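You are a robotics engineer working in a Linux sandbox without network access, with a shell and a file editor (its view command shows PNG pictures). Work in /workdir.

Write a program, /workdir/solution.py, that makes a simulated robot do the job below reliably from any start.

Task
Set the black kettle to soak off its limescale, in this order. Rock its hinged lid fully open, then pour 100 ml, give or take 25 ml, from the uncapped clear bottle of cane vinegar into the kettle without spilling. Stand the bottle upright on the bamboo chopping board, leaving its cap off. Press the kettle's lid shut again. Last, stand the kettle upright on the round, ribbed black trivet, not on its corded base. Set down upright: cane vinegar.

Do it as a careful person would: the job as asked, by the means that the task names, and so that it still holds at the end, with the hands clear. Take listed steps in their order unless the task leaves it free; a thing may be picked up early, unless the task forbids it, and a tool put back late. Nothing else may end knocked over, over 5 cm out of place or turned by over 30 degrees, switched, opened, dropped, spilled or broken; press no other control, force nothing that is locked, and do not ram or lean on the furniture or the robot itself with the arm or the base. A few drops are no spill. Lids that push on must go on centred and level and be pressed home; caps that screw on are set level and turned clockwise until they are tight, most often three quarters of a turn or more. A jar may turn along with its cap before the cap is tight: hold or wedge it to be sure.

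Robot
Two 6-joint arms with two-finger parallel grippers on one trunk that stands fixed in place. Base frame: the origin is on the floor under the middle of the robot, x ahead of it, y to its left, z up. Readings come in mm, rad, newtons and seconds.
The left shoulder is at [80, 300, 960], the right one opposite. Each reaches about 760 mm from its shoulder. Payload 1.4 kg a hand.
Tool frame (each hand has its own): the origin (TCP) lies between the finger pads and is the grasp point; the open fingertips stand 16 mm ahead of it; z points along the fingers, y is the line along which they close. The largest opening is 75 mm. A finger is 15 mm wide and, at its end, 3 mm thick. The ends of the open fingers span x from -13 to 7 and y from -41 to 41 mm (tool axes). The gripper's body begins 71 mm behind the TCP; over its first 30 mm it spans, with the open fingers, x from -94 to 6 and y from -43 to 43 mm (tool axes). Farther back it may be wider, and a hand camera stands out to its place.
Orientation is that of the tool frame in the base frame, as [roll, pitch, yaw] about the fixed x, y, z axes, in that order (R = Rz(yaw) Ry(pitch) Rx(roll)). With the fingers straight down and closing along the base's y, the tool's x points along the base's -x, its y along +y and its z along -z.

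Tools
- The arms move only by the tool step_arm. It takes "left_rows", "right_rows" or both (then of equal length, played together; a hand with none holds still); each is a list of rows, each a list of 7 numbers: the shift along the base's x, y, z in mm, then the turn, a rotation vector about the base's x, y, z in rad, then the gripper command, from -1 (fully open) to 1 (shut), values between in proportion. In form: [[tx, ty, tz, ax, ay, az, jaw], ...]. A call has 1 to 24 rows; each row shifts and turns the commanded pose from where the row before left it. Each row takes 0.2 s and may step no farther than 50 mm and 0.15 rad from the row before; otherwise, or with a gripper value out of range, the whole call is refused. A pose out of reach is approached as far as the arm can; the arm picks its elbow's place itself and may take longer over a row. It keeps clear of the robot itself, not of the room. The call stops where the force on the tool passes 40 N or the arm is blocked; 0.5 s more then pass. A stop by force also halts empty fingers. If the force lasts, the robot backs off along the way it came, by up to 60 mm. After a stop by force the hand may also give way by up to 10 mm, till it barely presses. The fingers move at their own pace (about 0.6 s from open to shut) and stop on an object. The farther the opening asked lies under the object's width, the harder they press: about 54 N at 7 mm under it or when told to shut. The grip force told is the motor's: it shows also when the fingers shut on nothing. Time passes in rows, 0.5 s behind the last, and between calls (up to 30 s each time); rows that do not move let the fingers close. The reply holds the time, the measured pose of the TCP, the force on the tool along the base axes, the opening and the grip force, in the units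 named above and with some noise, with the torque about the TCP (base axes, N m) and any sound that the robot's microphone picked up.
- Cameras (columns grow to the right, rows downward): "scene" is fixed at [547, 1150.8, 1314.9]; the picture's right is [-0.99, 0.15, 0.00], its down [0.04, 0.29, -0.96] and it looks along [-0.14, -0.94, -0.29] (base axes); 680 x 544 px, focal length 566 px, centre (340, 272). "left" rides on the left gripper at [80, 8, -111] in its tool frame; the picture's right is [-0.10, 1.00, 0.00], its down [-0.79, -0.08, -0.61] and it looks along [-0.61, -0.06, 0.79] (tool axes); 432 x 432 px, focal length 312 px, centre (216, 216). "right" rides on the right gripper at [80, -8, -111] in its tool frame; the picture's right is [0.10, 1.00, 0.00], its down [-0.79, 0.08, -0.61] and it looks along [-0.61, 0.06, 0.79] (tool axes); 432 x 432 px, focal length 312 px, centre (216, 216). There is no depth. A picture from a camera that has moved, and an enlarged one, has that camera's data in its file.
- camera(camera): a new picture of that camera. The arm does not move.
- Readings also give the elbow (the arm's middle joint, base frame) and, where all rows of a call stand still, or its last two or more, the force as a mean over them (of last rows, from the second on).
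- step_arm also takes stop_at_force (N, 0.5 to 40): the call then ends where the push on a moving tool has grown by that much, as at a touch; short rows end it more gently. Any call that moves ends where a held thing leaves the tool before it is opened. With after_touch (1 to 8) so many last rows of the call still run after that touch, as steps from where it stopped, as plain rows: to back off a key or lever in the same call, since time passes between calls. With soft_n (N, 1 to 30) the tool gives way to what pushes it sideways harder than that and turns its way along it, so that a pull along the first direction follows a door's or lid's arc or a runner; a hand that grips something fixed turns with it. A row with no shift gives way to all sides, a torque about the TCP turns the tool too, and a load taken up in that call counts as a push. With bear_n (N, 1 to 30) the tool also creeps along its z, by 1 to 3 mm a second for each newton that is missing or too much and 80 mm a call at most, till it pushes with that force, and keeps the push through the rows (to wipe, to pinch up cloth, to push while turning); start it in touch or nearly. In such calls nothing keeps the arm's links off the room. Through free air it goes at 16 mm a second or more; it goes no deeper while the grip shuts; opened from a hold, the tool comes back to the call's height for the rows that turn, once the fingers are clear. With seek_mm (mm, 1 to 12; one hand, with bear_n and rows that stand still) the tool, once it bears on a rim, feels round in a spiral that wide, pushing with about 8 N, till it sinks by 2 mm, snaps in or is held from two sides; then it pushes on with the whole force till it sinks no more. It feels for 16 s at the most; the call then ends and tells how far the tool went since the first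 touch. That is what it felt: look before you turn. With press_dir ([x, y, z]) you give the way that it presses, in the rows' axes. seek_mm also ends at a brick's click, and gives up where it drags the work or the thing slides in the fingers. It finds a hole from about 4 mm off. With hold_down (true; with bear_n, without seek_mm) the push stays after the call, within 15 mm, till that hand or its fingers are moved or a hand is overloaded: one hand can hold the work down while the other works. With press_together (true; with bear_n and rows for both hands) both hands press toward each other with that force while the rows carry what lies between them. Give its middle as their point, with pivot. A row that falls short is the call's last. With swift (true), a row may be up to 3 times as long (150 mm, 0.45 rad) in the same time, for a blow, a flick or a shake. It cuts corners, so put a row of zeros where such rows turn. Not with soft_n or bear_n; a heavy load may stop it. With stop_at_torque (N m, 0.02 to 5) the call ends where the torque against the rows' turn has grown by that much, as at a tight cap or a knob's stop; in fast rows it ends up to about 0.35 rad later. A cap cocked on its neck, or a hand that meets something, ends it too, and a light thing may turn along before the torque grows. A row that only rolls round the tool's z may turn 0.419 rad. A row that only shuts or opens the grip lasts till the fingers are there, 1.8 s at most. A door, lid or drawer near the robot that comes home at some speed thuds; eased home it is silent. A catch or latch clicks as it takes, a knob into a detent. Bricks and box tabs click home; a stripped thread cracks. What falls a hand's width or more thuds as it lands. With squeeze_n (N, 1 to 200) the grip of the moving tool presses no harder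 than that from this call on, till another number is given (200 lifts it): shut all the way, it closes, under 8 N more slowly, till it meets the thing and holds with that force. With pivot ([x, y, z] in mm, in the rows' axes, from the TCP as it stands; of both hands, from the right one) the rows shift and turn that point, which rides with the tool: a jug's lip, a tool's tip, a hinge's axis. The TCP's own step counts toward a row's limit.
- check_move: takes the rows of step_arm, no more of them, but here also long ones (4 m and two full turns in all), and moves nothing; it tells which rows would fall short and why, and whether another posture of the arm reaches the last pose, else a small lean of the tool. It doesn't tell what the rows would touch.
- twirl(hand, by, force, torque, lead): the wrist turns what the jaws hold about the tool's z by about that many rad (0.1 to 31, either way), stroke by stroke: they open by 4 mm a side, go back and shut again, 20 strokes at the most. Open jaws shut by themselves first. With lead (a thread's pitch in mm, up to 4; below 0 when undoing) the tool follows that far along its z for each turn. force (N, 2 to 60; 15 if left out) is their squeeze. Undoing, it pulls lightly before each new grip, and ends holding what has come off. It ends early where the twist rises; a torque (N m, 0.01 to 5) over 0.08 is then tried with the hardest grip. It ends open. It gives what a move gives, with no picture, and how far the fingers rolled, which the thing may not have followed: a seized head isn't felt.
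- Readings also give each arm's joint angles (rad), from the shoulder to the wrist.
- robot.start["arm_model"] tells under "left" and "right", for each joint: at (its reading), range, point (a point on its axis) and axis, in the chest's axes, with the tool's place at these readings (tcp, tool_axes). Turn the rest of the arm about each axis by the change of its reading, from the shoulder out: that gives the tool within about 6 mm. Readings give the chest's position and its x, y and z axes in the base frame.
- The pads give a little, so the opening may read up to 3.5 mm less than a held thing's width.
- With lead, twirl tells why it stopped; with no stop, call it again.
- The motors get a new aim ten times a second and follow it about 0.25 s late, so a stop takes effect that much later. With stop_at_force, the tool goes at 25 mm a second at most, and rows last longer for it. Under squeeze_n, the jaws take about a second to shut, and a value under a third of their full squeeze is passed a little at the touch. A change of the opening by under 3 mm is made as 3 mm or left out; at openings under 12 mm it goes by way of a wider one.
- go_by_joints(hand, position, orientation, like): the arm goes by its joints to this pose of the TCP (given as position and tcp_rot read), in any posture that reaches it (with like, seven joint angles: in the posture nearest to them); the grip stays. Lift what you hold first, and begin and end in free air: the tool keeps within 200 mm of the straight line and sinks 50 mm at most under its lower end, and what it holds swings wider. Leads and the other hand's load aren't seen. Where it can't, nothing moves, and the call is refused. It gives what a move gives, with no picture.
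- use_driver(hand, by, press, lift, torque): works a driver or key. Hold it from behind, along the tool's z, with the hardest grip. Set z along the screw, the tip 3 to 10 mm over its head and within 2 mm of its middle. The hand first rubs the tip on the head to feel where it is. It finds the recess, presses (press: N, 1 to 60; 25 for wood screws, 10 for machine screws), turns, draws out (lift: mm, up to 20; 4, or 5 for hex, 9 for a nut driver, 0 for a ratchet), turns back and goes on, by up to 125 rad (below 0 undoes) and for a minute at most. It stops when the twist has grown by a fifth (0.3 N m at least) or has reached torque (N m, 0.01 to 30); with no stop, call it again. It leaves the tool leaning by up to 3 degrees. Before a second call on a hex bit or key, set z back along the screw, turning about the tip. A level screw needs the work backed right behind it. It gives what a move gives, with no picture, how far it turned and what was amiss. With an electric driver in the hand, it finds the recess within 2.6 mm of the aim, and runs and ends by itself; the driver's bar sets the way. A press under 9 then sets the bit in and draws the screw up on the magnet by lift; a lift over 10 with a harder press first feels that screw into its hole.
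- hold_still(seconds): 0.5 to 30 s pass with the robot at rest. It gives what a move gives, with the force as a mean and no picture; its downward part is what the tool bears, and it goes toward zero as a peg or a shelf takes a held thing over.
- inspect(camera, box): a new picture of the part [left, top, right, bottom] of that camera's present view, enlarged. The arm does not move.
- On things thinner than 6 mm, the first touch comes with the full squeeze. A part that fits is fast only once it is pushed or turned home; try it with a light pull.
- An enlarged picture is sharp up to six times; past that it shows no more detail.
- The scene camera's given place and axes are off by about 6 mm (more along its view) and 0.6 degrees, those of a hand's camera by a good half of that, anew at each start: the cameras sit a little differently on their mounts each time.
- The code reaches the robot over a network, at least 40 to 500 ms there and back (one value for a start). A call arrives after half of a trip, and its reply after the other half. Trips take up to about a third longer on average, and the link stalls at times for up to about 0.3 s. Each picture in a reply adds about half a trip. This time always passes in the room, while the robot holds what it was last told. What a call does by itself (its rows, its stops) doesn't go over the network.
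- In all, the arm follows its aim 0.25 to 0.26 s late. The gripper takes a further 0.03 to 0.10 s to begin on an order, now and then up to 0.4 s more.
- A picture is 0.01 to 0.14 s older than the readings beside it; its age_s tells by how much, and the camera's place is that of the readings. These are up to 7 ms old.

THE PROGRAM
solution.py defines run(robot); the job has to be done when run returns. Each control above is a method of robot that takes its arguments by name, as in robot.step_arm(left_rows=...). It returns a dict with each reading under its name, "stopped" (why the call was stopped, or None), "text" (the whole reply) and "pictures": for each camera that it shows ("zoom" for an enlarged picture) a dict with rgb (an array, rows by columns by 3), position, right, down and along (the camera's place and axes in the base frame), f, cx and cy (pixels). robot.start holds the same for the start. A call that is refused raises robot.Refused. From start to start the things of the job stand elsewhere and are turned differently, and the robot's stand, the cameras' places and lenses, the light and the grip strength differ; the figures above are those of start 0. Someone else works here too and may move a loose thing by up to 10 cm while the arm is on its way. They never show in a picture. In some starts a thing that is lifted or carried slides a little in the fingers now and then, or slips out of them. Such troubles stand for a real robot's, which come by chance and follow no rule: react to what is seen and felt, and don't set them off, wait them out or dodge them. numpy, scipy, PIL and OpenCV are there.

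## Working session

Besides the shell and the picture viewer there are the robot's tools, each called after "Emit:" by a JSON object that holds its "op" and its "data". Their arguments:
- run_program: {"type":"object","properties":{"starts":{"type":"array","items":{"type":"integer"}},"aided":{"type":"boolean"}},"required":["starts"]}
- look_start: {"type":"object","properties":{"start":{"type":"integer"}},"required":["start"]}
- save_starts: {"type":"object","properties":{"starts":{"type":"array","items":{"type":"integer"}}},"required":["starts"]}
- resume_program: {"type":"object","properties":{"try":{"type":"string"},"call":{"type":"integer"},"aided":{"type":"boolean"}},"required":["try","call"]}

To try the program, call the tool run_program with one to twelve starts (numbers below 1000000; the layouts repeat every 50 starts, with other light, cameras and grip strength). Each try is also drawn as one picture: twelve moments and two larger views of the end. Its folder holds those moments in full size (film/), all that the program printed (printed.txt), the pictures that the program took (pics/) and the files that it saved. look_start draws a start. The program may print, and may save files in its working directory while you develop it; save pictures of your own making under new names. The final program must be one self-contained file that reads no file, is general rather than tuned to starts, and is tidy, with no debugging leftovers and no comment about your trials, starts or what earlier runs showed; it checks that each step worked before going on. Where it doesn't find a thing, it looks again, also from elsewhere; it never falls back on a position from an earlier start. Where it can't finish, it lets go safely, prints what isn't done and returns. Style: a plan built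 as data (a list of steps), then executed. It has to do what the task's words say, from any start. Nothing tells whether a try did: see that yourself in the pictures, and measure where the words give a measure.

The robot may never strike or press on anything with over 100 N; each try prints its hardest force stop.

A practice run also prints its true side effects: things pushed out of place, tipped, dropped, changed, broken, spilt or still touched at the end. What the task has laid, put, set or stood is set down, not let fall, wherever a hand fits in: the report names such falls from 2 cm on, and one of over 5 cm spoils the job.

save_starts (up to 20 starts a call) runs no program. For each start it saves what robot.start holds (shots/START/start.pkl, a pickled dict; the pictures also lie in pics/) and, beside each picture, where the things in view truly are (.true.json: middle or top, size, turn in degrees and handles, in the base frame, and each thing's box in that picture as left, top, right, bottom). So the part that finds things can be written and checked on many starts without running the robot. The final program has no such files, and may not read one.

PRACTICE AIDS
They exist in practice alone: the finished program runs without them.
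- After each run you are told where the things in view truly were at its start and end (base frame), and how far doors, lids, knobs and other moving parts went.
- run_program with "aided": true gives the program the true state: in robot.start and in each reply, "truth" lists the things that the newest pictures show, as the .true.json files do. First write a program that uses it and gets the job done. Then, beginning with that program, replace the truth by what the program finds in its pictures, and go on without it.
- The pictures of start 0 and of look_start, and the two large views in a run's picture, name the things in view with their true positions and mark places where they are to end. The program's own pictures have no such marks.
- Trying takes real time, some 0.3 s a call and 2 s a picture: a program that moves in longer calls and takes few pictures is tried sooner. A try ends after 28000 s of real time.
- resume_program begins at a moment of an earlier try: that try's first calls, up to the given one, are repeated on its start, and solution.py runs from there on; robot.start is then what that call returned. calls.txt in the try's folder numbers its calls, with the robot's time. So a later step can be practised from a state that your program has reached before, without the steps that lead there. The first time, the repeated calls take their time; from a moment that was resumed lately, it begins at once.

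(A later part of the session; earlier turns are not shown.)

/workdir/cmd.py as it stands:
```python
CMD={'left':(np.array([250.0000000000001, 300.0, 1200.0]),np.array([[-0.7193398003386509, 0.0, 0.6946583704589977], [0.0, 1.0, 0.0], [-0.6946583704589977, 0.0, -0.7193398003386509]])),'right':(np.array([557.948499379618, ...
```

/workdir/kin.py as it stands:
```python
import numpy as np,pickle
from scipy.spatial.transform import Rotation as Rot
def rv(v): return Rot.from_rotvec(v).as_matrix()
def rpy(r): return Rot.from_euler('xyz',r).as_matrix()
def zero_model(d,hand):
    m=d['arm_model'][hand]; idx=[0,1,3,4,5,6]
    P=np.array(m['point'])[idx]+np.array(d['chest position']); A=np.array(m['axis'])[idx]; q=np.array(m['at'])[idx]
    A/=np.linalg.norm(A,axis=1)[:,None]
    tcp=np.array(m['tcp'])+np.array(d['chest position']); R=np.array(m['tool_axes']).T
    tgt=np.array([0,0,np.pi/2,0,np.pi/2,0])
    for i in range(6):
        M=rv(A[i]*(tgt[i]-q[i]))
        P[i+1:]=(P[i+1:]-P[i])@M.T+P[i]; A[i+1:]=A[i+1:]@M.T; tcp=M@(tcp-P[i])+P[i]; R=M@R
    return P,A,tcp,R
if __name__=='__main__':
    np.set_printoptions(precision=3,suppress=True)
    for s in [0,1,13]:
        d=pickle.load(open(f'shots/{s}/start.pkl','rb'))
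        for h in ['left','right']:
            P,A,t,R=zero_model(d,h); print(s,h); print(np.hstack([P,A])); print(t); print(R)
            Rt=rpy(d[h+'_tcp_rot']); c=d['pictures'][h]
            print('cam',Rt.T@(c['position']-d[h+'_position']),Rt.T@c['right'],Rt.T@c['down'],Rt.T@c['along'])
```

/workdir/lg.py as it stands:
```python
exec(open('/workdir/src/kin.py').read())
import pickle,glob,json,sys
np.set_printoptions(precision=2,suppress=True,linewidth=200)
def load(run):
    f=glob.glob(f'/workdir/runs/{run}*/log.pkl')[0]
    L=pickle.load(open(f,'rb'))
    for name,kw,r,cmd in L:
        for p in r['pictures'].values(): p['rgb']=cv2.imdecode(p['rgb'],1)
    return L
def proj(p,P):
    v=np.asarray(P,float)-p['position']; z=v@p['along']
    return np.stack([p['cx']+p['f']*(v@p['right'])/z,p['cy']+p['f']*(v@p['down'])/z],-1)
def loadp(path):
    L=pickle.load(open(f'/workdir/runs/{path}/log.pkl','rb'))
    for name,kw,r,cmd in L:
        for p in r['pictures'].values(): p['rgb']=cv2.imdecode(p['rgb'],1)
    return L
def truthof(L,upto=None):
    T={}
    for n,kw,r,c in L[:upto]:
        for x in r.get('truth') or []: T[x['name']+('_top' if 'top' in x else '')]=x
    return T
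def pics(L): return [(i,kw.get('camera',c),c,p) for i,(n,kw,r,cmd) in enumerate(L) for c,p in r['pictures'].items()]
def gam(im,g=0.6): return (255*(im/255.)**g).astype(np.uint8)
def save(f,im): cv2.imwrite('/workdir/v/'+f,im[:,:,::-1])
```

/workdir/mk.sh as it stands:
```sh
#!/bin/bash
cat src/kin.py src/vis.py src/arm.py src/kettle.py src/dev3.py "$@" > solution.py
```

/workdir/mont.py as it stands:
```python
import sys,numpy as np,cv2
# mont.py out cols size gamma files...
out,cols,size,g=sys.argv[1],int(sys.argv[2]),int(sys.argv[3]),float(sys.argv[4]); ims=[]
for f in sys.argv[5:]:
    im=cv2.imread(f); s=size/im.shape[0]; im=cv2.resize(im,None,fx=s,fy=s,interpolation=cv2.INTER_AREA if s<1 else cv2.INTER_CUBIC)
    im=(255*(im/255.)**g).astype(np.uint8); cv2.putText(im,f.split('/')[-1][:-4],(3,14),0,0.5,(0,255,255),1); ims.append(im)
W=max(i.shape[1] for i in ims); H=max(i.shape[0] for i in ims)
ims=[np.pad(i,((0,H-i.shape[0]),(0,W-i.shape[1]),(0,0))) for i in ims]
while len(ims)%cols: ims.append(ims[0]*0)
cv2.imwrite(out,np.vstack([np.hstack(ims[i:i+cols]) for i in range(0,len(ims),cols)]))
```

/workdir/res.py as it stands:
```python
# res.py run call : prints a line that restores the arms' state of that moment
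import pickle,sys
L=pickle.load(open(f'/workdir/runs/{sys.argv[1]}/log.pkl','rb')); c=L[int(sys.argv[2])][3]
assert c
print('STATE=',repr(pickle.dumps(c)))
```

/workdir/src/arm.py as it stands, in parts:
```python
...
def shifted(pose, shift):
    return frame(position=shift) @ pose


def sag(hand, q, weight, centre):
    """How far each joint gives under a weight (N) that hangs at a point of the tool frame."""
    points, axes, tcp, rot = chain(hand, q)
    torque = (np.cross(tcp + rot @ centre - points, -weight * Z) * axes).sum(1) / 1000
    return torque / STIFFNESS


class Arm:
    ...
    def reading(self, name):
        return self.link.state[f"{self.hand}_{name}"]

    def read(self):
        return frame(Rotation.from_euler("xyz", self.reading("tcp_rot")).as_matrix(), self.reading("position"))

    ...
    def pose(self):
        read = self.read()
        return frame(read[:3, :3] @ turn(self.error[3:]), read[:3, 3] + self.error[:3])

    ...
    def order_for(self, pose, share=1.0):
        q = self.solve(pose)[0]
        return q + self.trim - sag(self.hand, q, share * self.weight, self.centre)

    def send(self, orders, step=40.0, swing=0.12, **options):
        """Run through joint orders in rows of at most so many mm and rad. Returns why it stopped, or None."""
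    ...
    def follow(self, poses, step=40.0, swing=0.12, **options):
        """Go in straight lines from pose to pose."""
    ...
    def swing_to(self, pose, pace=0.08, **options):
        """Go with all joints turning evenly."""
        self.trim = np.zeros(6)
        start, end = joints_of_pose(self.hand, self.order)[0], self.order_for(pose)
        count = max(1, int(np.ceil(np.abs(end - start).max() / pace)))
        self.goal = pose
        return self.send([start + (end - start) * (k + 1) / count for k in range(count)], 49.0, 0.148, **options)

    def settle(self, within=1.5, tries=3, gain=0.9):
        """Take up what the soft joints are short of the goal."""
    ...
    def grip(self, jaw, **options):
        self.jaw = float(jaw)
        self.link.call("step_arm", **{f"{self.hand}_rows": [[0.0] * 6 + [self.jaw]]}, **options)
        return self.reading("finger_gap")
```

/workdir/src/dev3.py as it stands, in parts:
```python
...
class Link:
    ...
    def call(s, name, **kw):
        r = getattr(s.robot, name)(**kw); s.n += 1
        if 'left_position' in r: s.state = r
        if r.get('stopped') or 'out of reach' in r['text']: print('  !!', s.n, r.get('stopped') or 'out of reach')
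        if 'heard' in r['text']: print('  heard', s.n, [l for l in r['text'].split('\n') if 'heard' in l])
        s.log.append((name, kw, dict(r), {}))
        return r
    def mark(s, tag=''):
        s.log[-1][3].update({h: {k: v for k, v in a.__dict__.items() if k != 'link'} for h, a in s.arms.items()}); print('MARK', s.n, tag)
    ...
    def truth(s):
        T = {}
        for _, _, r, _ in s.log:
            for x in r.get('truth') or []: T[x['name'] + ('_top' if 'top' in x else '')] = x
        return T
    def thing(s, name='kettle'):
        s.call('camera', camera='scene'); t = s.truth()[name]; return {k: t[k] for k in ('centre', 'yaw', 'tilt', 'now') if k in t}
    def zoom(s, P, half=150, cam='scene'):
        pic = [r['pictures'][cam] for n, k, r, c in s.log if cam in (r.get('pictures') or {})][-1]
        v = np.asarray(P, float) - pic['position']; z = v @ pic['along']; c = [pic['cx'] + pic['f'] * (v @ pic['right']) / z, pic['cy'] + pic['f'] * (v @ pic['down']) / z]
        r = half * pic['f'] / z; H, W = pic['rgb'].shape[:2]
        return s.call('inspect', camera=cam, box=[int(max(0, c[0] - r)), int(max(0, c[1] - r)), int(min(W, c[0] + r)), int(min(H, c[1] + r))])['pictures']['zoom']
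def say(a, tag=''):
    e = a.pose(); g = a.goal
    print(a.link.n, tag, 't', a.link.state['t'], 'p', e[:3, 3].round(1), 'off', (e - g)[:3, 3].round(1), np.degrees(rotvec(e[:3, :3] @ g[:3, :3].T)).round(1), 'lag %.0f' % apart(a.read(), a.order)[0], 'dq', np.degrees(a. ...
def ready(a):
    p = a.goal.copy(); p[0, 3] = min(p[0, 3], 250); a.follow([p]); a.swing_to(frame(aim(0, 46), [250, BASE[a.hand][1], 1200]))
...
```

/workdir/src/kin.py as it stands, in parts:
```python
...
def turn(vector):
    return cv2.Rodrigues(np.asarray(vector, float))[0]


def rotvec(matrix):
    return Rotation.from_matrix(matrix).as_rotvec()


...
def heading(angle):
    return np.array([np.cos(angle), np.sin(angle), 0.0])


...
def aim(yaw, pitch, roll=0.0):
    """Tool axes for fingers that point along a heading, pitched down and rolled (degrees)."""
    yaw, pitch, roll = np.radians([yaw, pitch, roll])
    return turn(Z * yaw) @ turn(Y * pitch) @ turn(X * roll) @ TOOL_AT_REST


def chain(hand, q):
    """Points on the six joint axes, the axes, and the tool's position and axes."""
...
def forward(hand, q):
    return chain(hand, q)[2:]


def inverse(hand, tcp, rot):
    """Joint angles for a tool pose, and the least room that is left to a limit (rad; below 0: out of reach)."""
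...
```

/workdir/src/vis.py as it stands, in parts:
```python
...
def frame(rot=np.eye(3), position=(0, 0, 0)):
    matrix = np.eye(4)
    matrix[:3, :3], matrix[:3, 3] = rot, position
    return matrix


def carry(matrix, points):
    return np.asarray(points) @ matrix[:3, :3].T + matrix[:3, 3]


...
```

Emit:
{"op": "run_program", "data": {"starts": [0], "aided": true}}

```text
start 0: the program ran to its end; ended at 65 s after 33 calls; force stops 0; side effects: vinegar is still touched; picture: runs/017_start0/film.png
truly, at the start (base frame, mm): kettle lid middle [484.0, -261.0, 1099.0], turned to -0.0 degrees (shut 0.0, open 82.0); cane vinegar bottle middle [594.0, 169.0, 1001.0], turned -107.0 degrees; kettle middle [469.0, -237.0, 998.0], turned 122.0 degrees; chopping board top [510.0, 470.0, 918.0], turned -90.0 degrees; trivet top [430.0, 40.0, 918.0], turned -90.0 degrees; bottle cap middle [450.0, 190.0, 909.0], turned -90.0 degrees; mug middle [430.0, -460.0, 947.0], turned -150.0 degrees; spotted baking dish middle [450.0, 500.0, 939.0], turned -105.0 degrees; browned chicken drumstick middle [480.0, 464.0, 947.0], turned -90.0 degrees; browned chicken thigh middle [434.0, 540.0, 946.0], turned -90.0 degrees; bamboo chopping board middle [515.0, 469.0, 914.0], turned -92.0 degrees; trivet middle [430.0, 40.0, 909.0], turned -90.0 degrees; kettle switch middle [539.0, -166.0, 922.0], turned to -0.0 degrees (shut 0.0, open 14.0)
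truly, at the end (base frame, mm): kettle lid middle [484.0, -261.0, 1099.0], turned to -0.0 degrees (shut 0.0, open 82.0); cane vinegar bottle middle [652.0, 82.0, 1139.0], turned -113.0 degrees; kettle middle [469.0, -237.0, 998.0], turned 122.0 degrees; chopping board top [510.0, 470.0, 918.0], turned -90.0 degrees; trivet top [430.0, 40.0, 918.0], turned -90.0 degrees; lime middle [709.0, 5.0, 929.0], turned -92.0 degrees; lime middle [687.0, -33.0, 930.0], turned -92.0 degrees; copper wire basket middle [743.0, -44.0, 950.0], turned -90.0 degrees; red onion middle [776.0, -11.0, 933.0], turned -90.0 degrees; red onion middle [704.0, -80.0, 934.0], turned -92.0 degrees; white deep plate middle [743.0, -44.0, 918.0], turned -90.0 degrees; red onion middle [776.0, -76.0, 936.0], turned -90.0 degrees; trivet middle [430.0, 40.0, 909.0], turned -90.0 degrees; glass measuring jug middle [780.0, 288.0, 961.0], turned 67.0 degrees; bottle cap middle [450.0, 190.0, 909.0], turned -90.0 degrees; kettle switch middle [539.0, -166.0, 922.0], turned to -0.0 degrees (shut 0.0, open 14.0)
truly, parts that move: kettle lid turns from 0 (shut) to 82 (open) degrees: -0 at the start, -0 to -0 on the way, -0 at the end; kettle switch turns from 0 (shut) to 14 (open) degrees: -0 at the start, -0 to -0 on the way, -0 at the end
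10 pre t 16.1 p [ 536.   183.4 1005.5] off [-0.3  0.2 -2.9] [-0.   0.3 -0.2] lag 2 dq [ 0.2 -0.1  0.6 -0.5 -0.2 -0.3] F [-0.3, -0.4, -1.1] gap 75.1
14 at t 20.7 p [600.7 167.1 998.7] off [ 0.9 -0.5 -0.5] [ 0.1  0.1 -0.2] lag 2 dq [ 0.2 -0.2  0.3 -0.5 -0.5 -0.1] F [-5.2, 1.3, 0.2] gap 75.1
16 grip t 23.3 p [600.4 167.2 997.8] off [ 0.6 -0.4 -1.4] [0.2 0.3 0. ] lag 1 dq [ 0.1 -0.2  0.4 -0.4 -0.1 -0.1] F [-1.8, 0.5, 1.0] gap 57.0
19 lift t 27.8 p [ 604.   166.4 1076.5] off [ 4.2 -1.2 -2.7] [-0.1 -0.6 -0. ] lag 41 dq [ 0.2  1.9  1.7  2.1 -0.2 -0.1] F [-0.2, 1.2, -6.4] gap 57.0
{'centre': [597.0, 167.0, 1078.0], 'yaw': -107.0, 'tilt': 1}
21 pose t 30.9 p [ 657.5   82.3 1136.8] off [-2.5  2.3 16.8] [-0.9 -2.1  0.4] lag 29 dq [ 0.   0.1  1.7  3.   0.4 -0.2] F [-8.9, 5.4, -6.2] gap 57.0
MARK 21 
33.7 [ 0.05  0.11  1.71  2.89  0.22 -0.15] [ 657.5   82.1 1137.1] [-5.95, 2.68, -4.6]
36.5 [ 0.    0.15  1.64  2.93  0.39 -0.16] [ 657.6   82.  1137.2] [-6.18, 2.74, -4.65]
39.2 [ 0.03  0.17  1.53  3.07  0.24 -0.16] [ 657.6   81.9 1137.3] [-5.79, 2.47, -4.62]
42.1 [ 0.03  0.28  1.34  3.15  0.25 -0.16] [ 658.    81.7 1137.4] [-5.65, 2.33, -4.39]
44.9 [ 0.02  0.29  1.31  3.18  0.26 -0.16] [ 658.    81.6 1137.5] [-5.28, 2.21, -4.18]
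47.7 [ 0.01  0.32  1.24  3.21  0.27 -0.16] [ 658.1   81.5 1137.6] [-5.11, 2.1, -4.15]
50.5 [-0.    0.3   1.37  2.98  0.28 -0.15] [ 658.1   81.4 1137.6] [-5.03, 2.1, -4.07]
53.4 [ 0.03  0.31  1.34  3.01  0.14 -0.15] [ 658.1   81.3 1137.7] [-4.78, 2.19, -4.1]
56.1 [ 0.02  0.34  1.29  3.02  0.14 -0.15] [ 658.2   81.2 1137.7] [-4.84, 1.77, -4.1]
58.9 [ 0.04  0.22  1.42  3.01  0.13 -0.15] [ 657.8   81.5 1137.9] [-4.48, 1.89, -3.85]
61.8 [ 0.04  0.24  1.39  3.02  0.12 -0.15] [ 657.9   81.5 1137.9] [-4.28, 1.73, -3.72]
64.5 [ 0.03  0.25  1.37  3.03  0.13 -0.15] [ 657.9   81.4 1137.9] [-3.96, 1.72, -3.56]
```

```bash
cd /workdir && python3 res.py 017_start0 21 > cmd.py && cat > e10.py <<'EOF'
def weigh(a,q,cycles=6,amp=1.0,tag=''):
    dq=np.array([0,.03,.03,.06,0,0])*amp; Z_=[]; J=[]; F=[]
    a.send([q],15)
    for c in range(cycles+1):
        for s in (1,-1):
            a.send([q+s*dq*t for t in (1,1,.75,.5,.25,0,0)],49,.148)
            if c: Z_.append(a.read()[2,3]-forward(a.hand,q)[0][2]); J.append(np.array(a.reading('joint angles'))[[1,3]]); F.append(a.reading('force')[2])
    Z_=np.array(Z_).reshape(-1,2); print(tag,'t',a.link.state['t'],'down',Z_[:,0].round(1),'up',Z_[:,1].round(1),'mean',Z_.mean(1).round(2),'=> %.2f'%Z_.mean(),'J',np.degrees(np.mean(J,0)),'F %.2f'%np.mean(F))
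def main(d,l,r):
    a=l; d.call('camera',camera='scene'); home=a.goal; q=a.order_for(home); print(np.degrees(q),sag('left',q,1,a.centre),forward('left',q+sag('left',q,1,a.centre))[0]-forward('left',q)[0])
    B=d.truth()['cane vinegar bottle']
    weigh(a,q,tag='A'); weigh(a,q,amp=.5,tag='A half'); weigh(a,q,amp=1.5,tag='A 1.5')
    G=frame(aim(-14,8),[0,0,100]); G[:3,3]+=6*G[:3,2]; hd=-14
    def W(th):
        rot=turn(heading(np.radians(hd))*np.radians(th)); m=np.array([600,60,1130+90*np.cos(np.radians(th))]); return frame(rot,m-rot@[0,0,203])@G
    for th in (80,84,87):
        a.follow([W(0),W(40),W(65)],20,.1); a.settle(); a.follow([W(th)],5,.01); say(a,'tilt'); print(d.thing('cane vinegar bottle'))
        d.zoom([600,130,1130],130); d.call('hold_still',seconds=8); d.zoom([600,130,1130],130); say(a,'held')
        a.follow([W(65),W(40),W(0),home],20,.1); a.trim[:]=0
        weigh(a,q,tag=str(th))
    weigh(a,q,tag='again')
EOF
./mk.sh cmd.py e10.py
```

```text
(no output)
```

Emit:
{"op": "resume_program", "data": {"try": "017_start0", "call": 21, "aided": true}}

```text
start 0: the program ran to its end; ended at 356 s after 137 calls; force stops 0; side effects: spilled 81 ml or g; vinegar is still touched; something was spilt; picture: runs/018_start0/film.png
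truly, at the start (base frame, mm): kettle lid middle [484.0, -261.0, 1099.0], turned to -0.0 degrees (shut 0.0, open 82.0); cane vinegar bottle middle [594.0, 169.0, 1001.0], turned -107.0 degrees; kettle middle [469.0, -237.0, 998.0], turned 122.0 degrees; chopping board top [510.0, 470.0, 918.0], turned -90.0 degrees; trivet top [430.0, 40.0, 918.0], turned -90.0 degrees; bottle cap middle [450.0, 190.0, 909.0], turned -90.0 degrees; mug middle [430.0, -460.0, 947.0], turned -150.0 degrees; spotted baking dish middle [450.0, 500.0, 939.0], turned -105.0 degrees; browned chicken drumstick middle [480.0, 464.0, 947.0], turned -90.0 degrees; browned chicken thigh middle [434.0, 540.0, 946.0], turned -90.0 degrees; bamboo chopping board middle [515.0, 469.0, 914.0], turned -92.0 degrees; trivet middle [430.0, 40.0, 909.0], turned -90.0 degrees; kettle switch middle [539.0, -166.0, 922.0], turned to -0.0 degrees (shut 0.0, open 14.0)
truly, at the end (base frame, mm): kettle lid middle [484.0, -261.0, 1099.0], turned to -0.0 degrees (shut 0.0, open 82.0); cane vinegar bottle middle [621.0, 90.0, 1133.0], turned -122.0 degrees; kettle middle [469.0, -237.0, 998.0], turned 122.0 degrees; chopping board top [510.0, 470.0, 918.0], turned -90.0 degrees; trivet top [430.0, 40.0, 918.0], turned -90.0 degrees; lime middle [709.0, 5.0, 929.0], turned -92.0 degrees; lime middle [687.0, -33.0, 930.0], turned -92.0 degrees; copper wire basket middle [743.0, -44.0, 950.0], turned -90.0 degrees; red onion middle [776.0, -11.0, 933.0], turned -90.0 degrees; red onion middle [704.0, -80.0, 934.0], turned -92.0 degrees; white deep plate middle [743.0, -44.0, 918.0], turned -90.0 degrees; red onion middle [776.0, -76.0, 936.0], turned -90.0 degrees; trivet middle [430.0, 40.0, 909.0], turned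 -90.0 degrees; glass measuring jug middle [780.0, 288.0, 961.0], turned 67.0 degrees; bottle cap middle [450.0, 190.0, 909.0], turned -90.0 degrees; kettle switch middle [539.0, -166.0, 922.0], turned to -0.0 degrees (shut 0.0, open 14.0)
truly, parts that move: kettle lid turns from 0 (shut) to 82 (open) degrees: -0 at the start, -0 to -0 on the way, -0 at the end; kettle switch turns from 0 (shut) to 14 (open) degrees: -0 at the start, -0 to -0 on the way, -0 at the end
[-20.18  28.31  73.71 -14.17   0.18  -0.02] [0.   0.01 0.01 0.02 0.   0.  ] [  0.37  -0.13 -13.35]
A t 63.3 down [-51.9 -54.7 -52.3 -53.  -54.5 -51.9] up [-21.2 -22.1 -22.2 -24.8 -20.5 -19.5] mean [-36.57 -38.42 -37.27 -38.92 -37.52 -35.72] => -37.41 J [29.64 74.82] F -2.56
A half t 95.5 down [-38.7 -41.  -40.4 -40.8 -40.7 -41.1] up [-30.  -33.  -32.2 -35.7 -30.8 -34. ] mean [-34.37 -37.02 -36.32 -38.27 -35.77 -37.57] => -36.56 J [29.71 74.59] F -2.68
A 1.5 t 130.2 down [-52.5 -49.7 -50.3 -53.3 -52.2 -51.4] up [-18.3 -19.8 -23.5 -20.6 -19.9 -19.4] mean [-35.42 -34.77 -36.92 -36.97 -36.07 -35.42] => -35.93 J [29.47 74.92] F -2.32
50 tilt t 143.7 p [ 628.5  159.3 1131.9] off [-2.   1.5  4.3] [-0.3 -0.2  0. ] lag 28 dq [-0.2  0.6  0.7  4.  -0.3 -1.8] F [2.8, -1.7, -0.3] gap 54.8
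{'centre': [612.0, 165.0, 1133.0], 'yaw': -156.0, 'tilt': 81}
54 held t 153.4 p [ 628.3  159.8 1131.2] off [-2.2  2.   3.6] [-0.3 -0.1  0.1] lag 29 dq [-0.1  0.6  0.9  3.9 -0.2 -1.8] F [2.3, -0.3, -0.1] gap 54.8
80 t 191.8 down [-47.7 -50.4 -47.9 -50.8 -50.7 -46.6] up [-22.1 -25.9 -21.8 -21.1 -22.1 -20.4] mean [-34.92 -38.17 -34.87 -35.97 -36.42 -33.52] => -35.65 J [29.07 75.5 ] F -2.89
76 tilt t 209.2 p [ 626.9  160.5 1131.5] off [-3.8  1.7  2.9] [-0.4  0.  -0. ] lag 23 dq [-0.2 -0.2  1.5  3.1 -0.4 -1.6] F [-1.1, 0.2, -1.0] gap 54.8
{'centre': [610.0, 167.0, 1133.0], 'yaw': -171.0, 'tilt': 85}
80 held t 218.9 p [ 627.3  160.6 1130.8] off [-3.4  1.8  2.2] [-0.4  0.1  0. ] lag 24 dq [-0.2 -0.1  1.5  3.1 -0.4 -1.6] F [0.6, 0.7, -0.5] gap 54.8
84 t 256.9 down [-47.2 -45.  -44.7 -46.7 -46.4 -42.2] up [-19.6 -17.  -20.2 -18.2 -20.2 -19.1] mean [-33.42 -31.02 -32.47 -32.47 -33.32 -30.67] => -32.23 J [28.71 76.  ] F -2.32
102 tilt t 275.5 p [ 628.2  160.5 1137.2] off [-2.7  1.3  7.9] [-0.2 -0.4  0.2] lag 18 dq [-0.2 -0.7  1.6  2.7 -0.2 -1.5] F [2.9, -1.6, -0.4] gap 51.8
{'centre': [593.0, 176.0, 1138.0], 'yaw': 176.0, 'tilt': 88}
106 held t 285.3 p [ 628.9  161.5 1136.3] off [-2.   2.3  7. ] [-0.2 -0.4  0.3] lag 19 dq [-0.1 -0.6  1.7  2.6 -0.3 -1.5] F [-1.8, -0.2, -1.7] gap 51.8
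87 t 323.9 down [-34.1 -40.8 -34.8 -35.4 -39.2 -43.2] up [ -7.3  -8.  -10.5 -15.8  -8.3 -11.9] mean [-20.72 -24.42 -22.67 -25.62 -23.77 -27.57] => -24.13 J [28.15 76.32] F -1.93
again t 356.3 down [-36.9 -40.6 -35.2 -39.5 -38.2 -35.6] up [ -6.8 -10.5  -9.7 -10.3 -11.1 -16.9] mean [-21.87 -25.57 -22.47 -24.92 -24.67 -26.27] => -24.30 J [28.21 76.18] F -2.01
```

```bash
cd /workdir && python3 mont.py v/m.png 3 480 0.8 $(ls runs/018_start0/pics/*zoom.png) $(ls runs/017_start0/pics/*left.png | tail -2) $(ls runs/018_start0/film/* | tail -1); ls runs/018_start0/film/
```

```text
00_0s.png
01_24s.png
02_37s.png
03_63s.png
04_89s.png
05_108s.png
06_141s.png
07_163s.png
08_209s.png
09_250s.png
10_291s.png
11_356s.png
```

View /workdir/v/m.png

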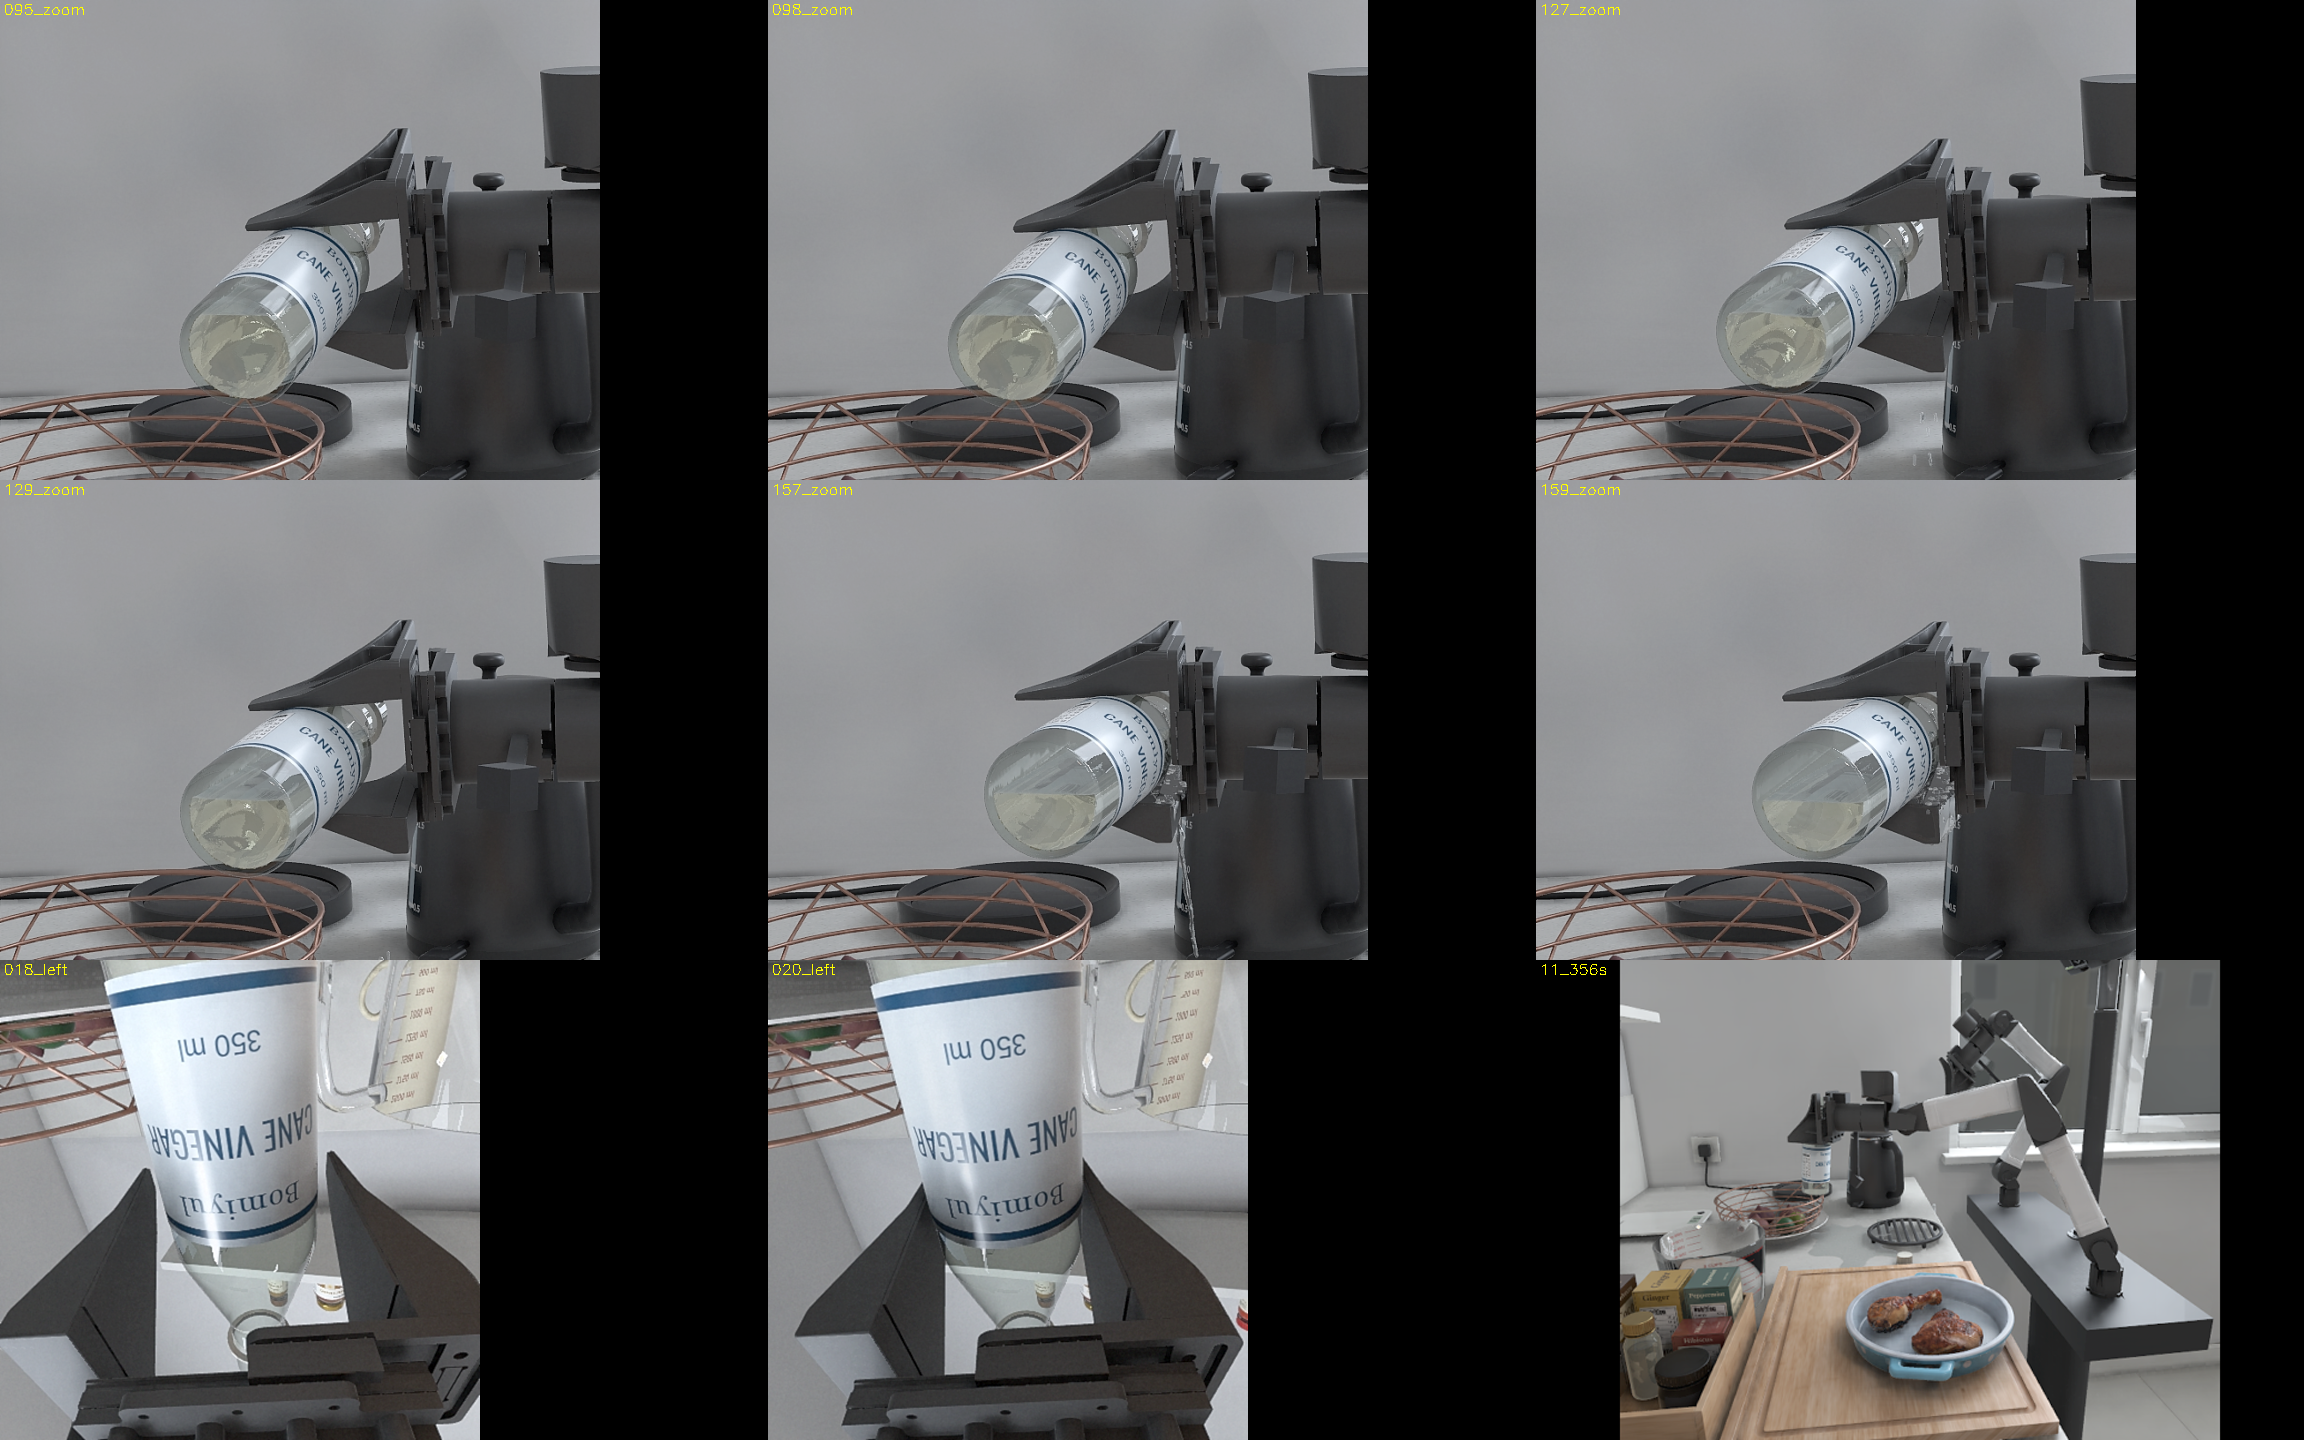

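```bash
cd /workdir && python3 -c "
exec(open('lg.py').read())
for run,h in (('018_start0','left'),('015_start0','right'),('016_start0','right')):
  L=loadp(run); last=None
  for i,(n,kw,r,c) in enumerate(L):
    if 't' in r and h+'_finger_gap' in r:
        g=r[h+'_finger_gap']
        if g!=last: print(run,i,n,r['t'],g,r[h+'_grip_force'])
        last=g
"
```

```text
018_start0 0 start 30.9 57.0 54.4
018_start0 4 step_arm 36.7 56.2 54.0
018_start0 9 step_arm 47.8 55.5 51.1
018_start0 37 step_arm 108.5 55.1 48.3
018_start0 39 step_arm 113.3 54.8 45.3
018_start0 81 step_arm 224.7 53.3 49.5
018_start0 85 step_arm 232.5 52.5 46.1
018_start0 101 step_arm 270.3 51.8 52.9
015_start0 0 start 49.4 75.1 0.1
015_start0 5 step_arm 54.4 57.0 54.2
015_start0 12 step_arm 65.0 56.2 49.2
015_start0 13 step_arm 69.6 54.8 52.9
016_start0 0 start 49.4 75.1 0.0
016_start0 18 step_arm 81.6 57.4 53.6
```

```bash
cd /workdir && cat > e9.py <<'EOF'
def lift(a,weight,centre,up,back=0):
    a.weight,a.centre=weight,np.array(centre,float); g=a.goal
    a.send([a.order_for(g,s) for s in (.25,.5,.75,1)],10,.04)
    a.follow([shifted(g,Z*up-back*g[:3,2])],12)
def main(d,l,r):
    ready(r); ready(l); d.call('camera',camera='scene'); T=d.truth()
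    B=np.array(T['cane vinegar bottle']['centre']); B[2]=1000
    hd=np.degrees(np.arctan2(B[1]-300,B[0]-60)); R=aim(hd,8); z=R[:,2]; a=l
    a.swing_to(frame(aim(hd,25),B-z*120+[0,0,90]))
    a.follow([frame(R,B-z*60)]); a.settle(); d.mark()
    for deep,sq in [(-4,200),(0,200),(0,25),(6,25),(14,200),(30,200),(45,200)]:
        B=np.array(d.thing('cane vinegar bottle')['centre']); B[2]=1000
        a.follow([frame(R,B+z*deep-[0,0,0])],15); a.settle(); g=a.goal; a.grip(1,squeeze_n=sq)
        def rel():
            t=d.thing('cane vinegar bottle'); print('   ',d.state['t'],a.reading('finger_gap'),a.reading('grip_force'),carry(np.linalg.inv(a.pose()),t['centre']).round(1),t['tilt'],t['yaw'])
        print(deep,sq); rel(); lift(a,2.8,[45,0,-10],60); rel(); q=a.order_for(a.goal); dq=np.array([0,.03,.03,.06,0,0])
        for k in range(3):
            for i in range(3): a.send([q+s*dq*t for s in (1,-1,1) for t in (1,1,.75,.5,.25,0,0)],49,.148)
            rel()
        a.follow([g],10); a.weight=0; a.send([a.order_for(g)],8); a.grip(-1); a.trim[:]=0; a.follow([frame(R,B-z*60)],15)
EOF
./mk.sh e9.py
```

```text
(no output)
```

Emit:
{"op": "run_program", "data": {"starts": [0], "aided": true}}

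```text
start 0: the program ran to its end; ended at 469 s after 181 calls; force stops 0; side effects: none; picture: runs/019_start0/film.png
truly, at the start (base frame, mm): kettle lid middle [484.0, -261.0, 1099.0], turned to -0.0 degrees (shut 0.0, open 82.0); cane vinegar bottle middle [594.0, 169.0, 1001.0], turned -107.0 degrees; kettle middle [469.0, -237.0, 998.0], turned 122.0 degrees; chopping board top [510.0, 470.0, 918.0], turned -90.0 degrees; trivet top [430.0, 40.0, 918.0], turned -90.0 degrees; bottle cap middle [450.0, 190.0, 909.0], turned -90.0 degrees; mug middle [430.0, -460.0, 947.0], turned -150.0 degrees; spotted baking dish middle [450.0, 500.0, 939.0], turned -105.0 degrees; browned chicken drumstick middle [480.0, 464.0, 947.0], turned -90.0 degrees; browned chicken thigh middle [434.0, 540.0, 946.0], turned -90.0 degrees; bamboo chopping board middle [515.0, 469.0, 914.0], turned -92.0 degrees; trivet middle [430.0, 40.0, 909.0], turned -90.0 degrees; kettle switch middle [539.0, -166.0, 922.0], turned to -0.0 degrees (shut 0.0, open 14.0)
truly, at the end (base frame, mm): kettle lid middle [484.0, -261.0, 1099.0], turned to -0.0 degrees (shut 0.0, open 82.0); cane vinegar bottle middle [587.0, 178.0, 1001.0], turned -122.0 degrees; kettle middle [469.0, -237.0, 998.0], turned 122.0 degrees; chopping board top [510.0, 470.0, 918.0], turned -90.0 degrees; trivet top [430.0, 40.0, 918.0], turned -90.0 degrees; bottle cap middle [452.0, 188.0, 909.0], turned -91.0 degrees; trivet middle [430.0, 40.0, 909.0], turned -90.0 degrees; lime middle [709.0, 5.0, 929.0], turned -92.0 degrees; lime middle [687.0, -33.0, 930.0], turned -92.0 degrees; glass measuring jug middle [780.0, 288.0, 961.0], turned 67.0 degrees; browned chicken drumstick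 middle [480.0, 464.0, 947.0], turned -90.0 degrees; bamboo chopping board middle [515.0, 469.0, 914.0], turned -92.0 degrees; copper wire basket middle [743.0, -44.0, 950.0], turned -90.0 degrees; red onion middle [776.0, -11.0, 933.0], turned -90.0 degrees; white deep plate middle [743.0, -44.0, 918.0], turned -90.0 degrees; red onion middle [704.0, -80.0, 934.0], turned -92.0 degrees
truly, parts that move: kettle lid turns from 0 (shut) to 82 (open) degrees: -0 at the start, -0 to -0 on the way, -0 at the end; kettle switch turns from 0 (shut) to 14 (open) degrees: -0 at the start, -0 to -0 on the way, -0 at the end
MARK 8 
-4 200
    18.2 57.4 54.1 [-4.4 -1.   4.2] 0 -107.0
    22.8 56.6 53.7 [-1.9  0.2  5.1] 2 -113.0
    38.2 56.6 54.2 [-1.4 -2.8  4.8] 3 -113.0
    53.7 56.2 52.3 [-1.1 -3.1  5.3] 3 -116.0
    69.2 56.2 52.6 [-0.8 -2.3  5.5] 4 -116.0
0 200
    84.4 56.2 53.6 [-3.8 -0.4 -0.1] 0 -116.0
    88.4 56.2 54.0 [-1.8 -0.6 -0.1] 1 -116.0
    103.9 56.2 54.2 [-1.2 -2.1 -0.6] 2 -116.0
    119.4 56.2 53.7 [-0.5 -0.8 -0.3] 3 -116.0
    135.0 55.9 51.3 [-1.3 -0.8 -0.9] 2 -117.0
0 25
    148.9 56.2 22.2 [-3.3 -1.5 -0.5] 0 -117.0
    152.9 56.2 22.2 [-0.7 -2.4 -0.6] 1 -117.0
    168.4 56.2 21.7 [-0.8 -2.5 -0.5] 3 -117.0
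    183.9 56.2 22.1 [-0.5 -1.9 -0.3] 3 -118.0
    199.4 55.9 28.3 [ 1.8 -2.2  0.1] 1 -119.0
6 25
    214.4 55.9 22.1 [-2.   0.1 -6.3] 0 -119.0
    218.5 51.8 0.0 [72.9  7.3 -8.3] 0 -127.0
  !! 91 stopped in row 1 (left hand): the held thing left the tool; the commanded pose is now the measured one
    230.1 25.5 27.1 [ 74.1   1.1 -10.8] 3 -127.0
    245.7 25.5 26.1 [ 73.6   0.6 -12.2] 4 -127.0
    261.2 25.5 26.9 [ 73.5  -0.3 -13.9] 5 -126.0
14 200
    274.6 55.1 54.0 [ -0.7  -2.  -15.1] 1 -123.0
    278.7 55.1 54.1 [  1.6  -1.9 -14.6] 2 -123.0
    294.5 55.1 53.9 [  1.7  -1.4 -14.8] 3 -123.0
    310.0 55.1 54.0 [  2.   -1.9 -14.6] 3 -123.0
    325.5 54.4 50.0 [  6.5  -1.6 -19. ] 1 -123.0
30 200
    340.9 53.3 53.5 [ -2.1   0.1 -30.5] 0 -123.0
    345.0 53.3 54.0 [  0.9  -0.3 -29.6] 1 -123.0
    360.6 52.9 52.1 [  0.6  -0.2 -31.1] 1 -121.0
    376.1 52.2 48.2 [  3.6  -0.7 -35.7] 1 -122.0
    391.7 52.2 48.1 [  3.   -0.7 -36.2] 2 -122.0
45 200
    409.0 52.2 53.8 [ -5.   -0.9 -38.9] 3 -122.0
    413.1 52.2 54.1 [ -2.5  -1.6 -38.9] 5 -122.0
    428.6 51.8 53.9 [ -0.2  -0.7 -38.9] 9 -122.0
    444.2 51.8 52.9 [ -0.3  -1.5 -40.2] 10 -122.0
    459.7 51.8 53.5 [ -0.2  -2.3 -40.2] 10 -122.0
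```

```bash
cd /workdir && cat > w1.py <<'EOF'
exec(open('lg.py').read())
for f in ['vis','arm']: exec(open(f'src/{f}.py').read())
from scipy.optimize import least_squares
L=loadp('018_start0'); h='left'; rows=[]
for i,(n,kw,r,c) in enumerate(L):
    if n=='step_arm' and len(kw['left_rows'])in(7,8,9,10,11) and r['left_position'][0]>650 and r['left_position'][1]<100:
        R=Rotation.from_euler('xyz',r['left_tcp_rot']).as_matrix(); p=np.array(r['left_position']); e=np.array(r['left_elbow'])
        q0=inverse(h,p,R)[0]
        def res(q):
            pts,ax,t,rot=chain(h,q); return np.r_[(t-p)/.1,(pts[2]-e)/.1,rotvec(rot@R.T)/.003]
        s=least_squares(res,q0); ja=np.array(r['left_joint angles'])
        rows.append([i,r['t'],np.sign(kw['left_rows'][-3][2]),*np.degrees(s.x[1:4]),*np.degrees(q0[1:4]),*np.degrees(ja[[1,3,4]]),s.cost,p[2],e[2]])
A=np.array(rows); print(A[:30]); np.save('v/w.npy',A)
EOF
python3 w1.py
```

```text
[[   3.     34.5     1.     29.98   75.22  -10.33   30.     75.15  -10.23   30.02   75.11  -10.31   11.77 1118.1  1189.  ]
 [   4.     36.7    -1.     29.02   74.14  -11.37   28.99   74.24  -11.53   28.88   74.43  -11.57    2.32 1142.1  1191.  ]
 [   5.     38.9     1.     30.35   75.4   -10.49   30.33   75.49  -10.62   30.42   75.4   -10.49    2.57 1113.2  1187.9 ]
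 [   6.     41.1    -1.     29.03   73.91  -11.36   29.04   73.87  -11.32   28.99   73.8   -11.17    4.59 1143.9  1191.1 ]
 [   7.     43.4     1.     30.59   75.16   -9.94   30.56   75.29  -10.14   30.6    75.29  -10.2     1.72 1110.4  1187.1 ]
 [   8.     45.5    -1.     29.     74.12  -11.52   29.04   73.97  -11.3    28.99   73.91  -11.17    0.9  1143.   1191.  ]
 [   9.     47.8     1.     30.58   75.21  -10.59   30.54   75.36  -10.82   30.48   75.29  -10.71    2.56 1112.8  1187.1 ]
 [  10.     50.     -1.     28.77   74.92  -12.54   28.85   74.54  -11.97   28.82   74.6   -11.92   11.94 1142.9  1191.1 ]
 [  11.     52.2     1.     30.62   74.96  -10.03   30.54   75.31  -10.54   30.48   75.29  -10.6     5.9  1112.1  1187.  ]
 [  12.     54.4    -1.     29.25   74.03  -11.33   29.23   74.13  -11.48   29.22   74.08  -11.52    3.07 1140.3  1190.2 ]
 [  13.     56.6     1.     30.6    75.48  -10.66   30.62   75.37  -10.5    30.6    75.4   -10.49    5.36 1110.6  1187.  ]
 [  14.     58.9    -1.     28.5    74.75  -11.9    28.54   74.56  -11.63   28.48   74.48  -11.52    2.89 1144.6  1192.  ]
 [  15.     61.1     1.     30.35   75.27  -10.22   30.28   75.56  -10.64   30.19   75.69  -10.77    6.8  1113.2  1188.  ]
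 [  16.     63.3    -1.     28.43   74.54  -11.51   28.4    74.66  -11.7    28.42   74.6   -11.57    3.17 1145.6  1192.  ]
 [  18.     66.6     1.     29.55   74.78  -10.5    29.51   74.96  -10.75   29.51   75.    -10.77    9.41 1127.2  1190.  ]
 [  19.     68.8    -1.     29.53   74.05  -11.08   29.44   74.46  -11.68   29.51   74.43  -11.57   10.97 1136.   1190.  ]
 [  20.     71.      1.     29.76   74.25   -9.76   29.63   74.79  -10.54   29.68   74.6   -10.43    3.8  1126.4  1189.1 ]
 [  21.     73.2    -1.     29.76   73.84  -11.02   29.66   74.28  -11.66   29.68   74.2   -11.52    2.7  1135.1  1189.1 ]
 [  22.     75.5     1.     29.76   74.67  -10.09   29.69   75.01  -10.59   29.68   75.    -10.49    2.18 1124.1  1189.1 ]
 [  23.     77.7    -1.     29.77   74.17  -10.99   29.72   74.38  -11.31   29.68   74.43  -11.29    0.79 1132.1  1189.1 ]
 [  24.     80.      1.     29.77   74.49   -9.88   29.72   74.72  -10.21   29.68   74.89  -10.43    0.78 1124.7  1189.1 ]
 [  25.     82.2    -1.     29.77   74.14  -11.14   29.74   74.27  -11.34   29.68   74.31  -11.29    0.56 1132.9  1189.1 ]
 [  26.     84.4     1.     29.76   74.71  -10.2    29.67   75.09  -10.77   29.68   75.    -10.77    2.56 1124.3  1189.1 ]
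 [  27.     86.6    -1.     29.77   74.63  -11.29   29.72   74.83  -11.58   29.68   74.83  -11.52    1.76 1129.4  1189.1 ]
 [  28.     88.8     1.     29.78   74.79  -10.43   29.77   74.82  -10.47   29.68   74.83  -10.43    0.32 1124.4  1189.1 ]
 [  29.     91.     -1.     29.79   74.01  -11.25   29.83   73.82  -10.97   29.79   73.91  -11.      1.77 1134.3  1189.1 ]
 [  30.     93.2     1.     29.78   74.75  -10.26   29.79   74.72  -10.22   29.79   74.71  -10.2     1.1  1124.   1189.1 ]
 [  31.     95.5    -1.     29.78   74.38  -11.21   29.79   74.34  -11.16   29.79   74.43  -11.17    0.43 1131.1  1189.1 ]
 [  33.     98.9     1.     30.96   74.32  -10.49   31.03   74.04  -10.1    31.     74.08  -10.2    22.54 1115.8  1185.9 ]
 [  34.    101.3    -1.     28.48   74.16  -11.19   28.45   74.29  -11.38   28.48   74.2   -11.29    2.5  1146.9  1191.9 ]]
```

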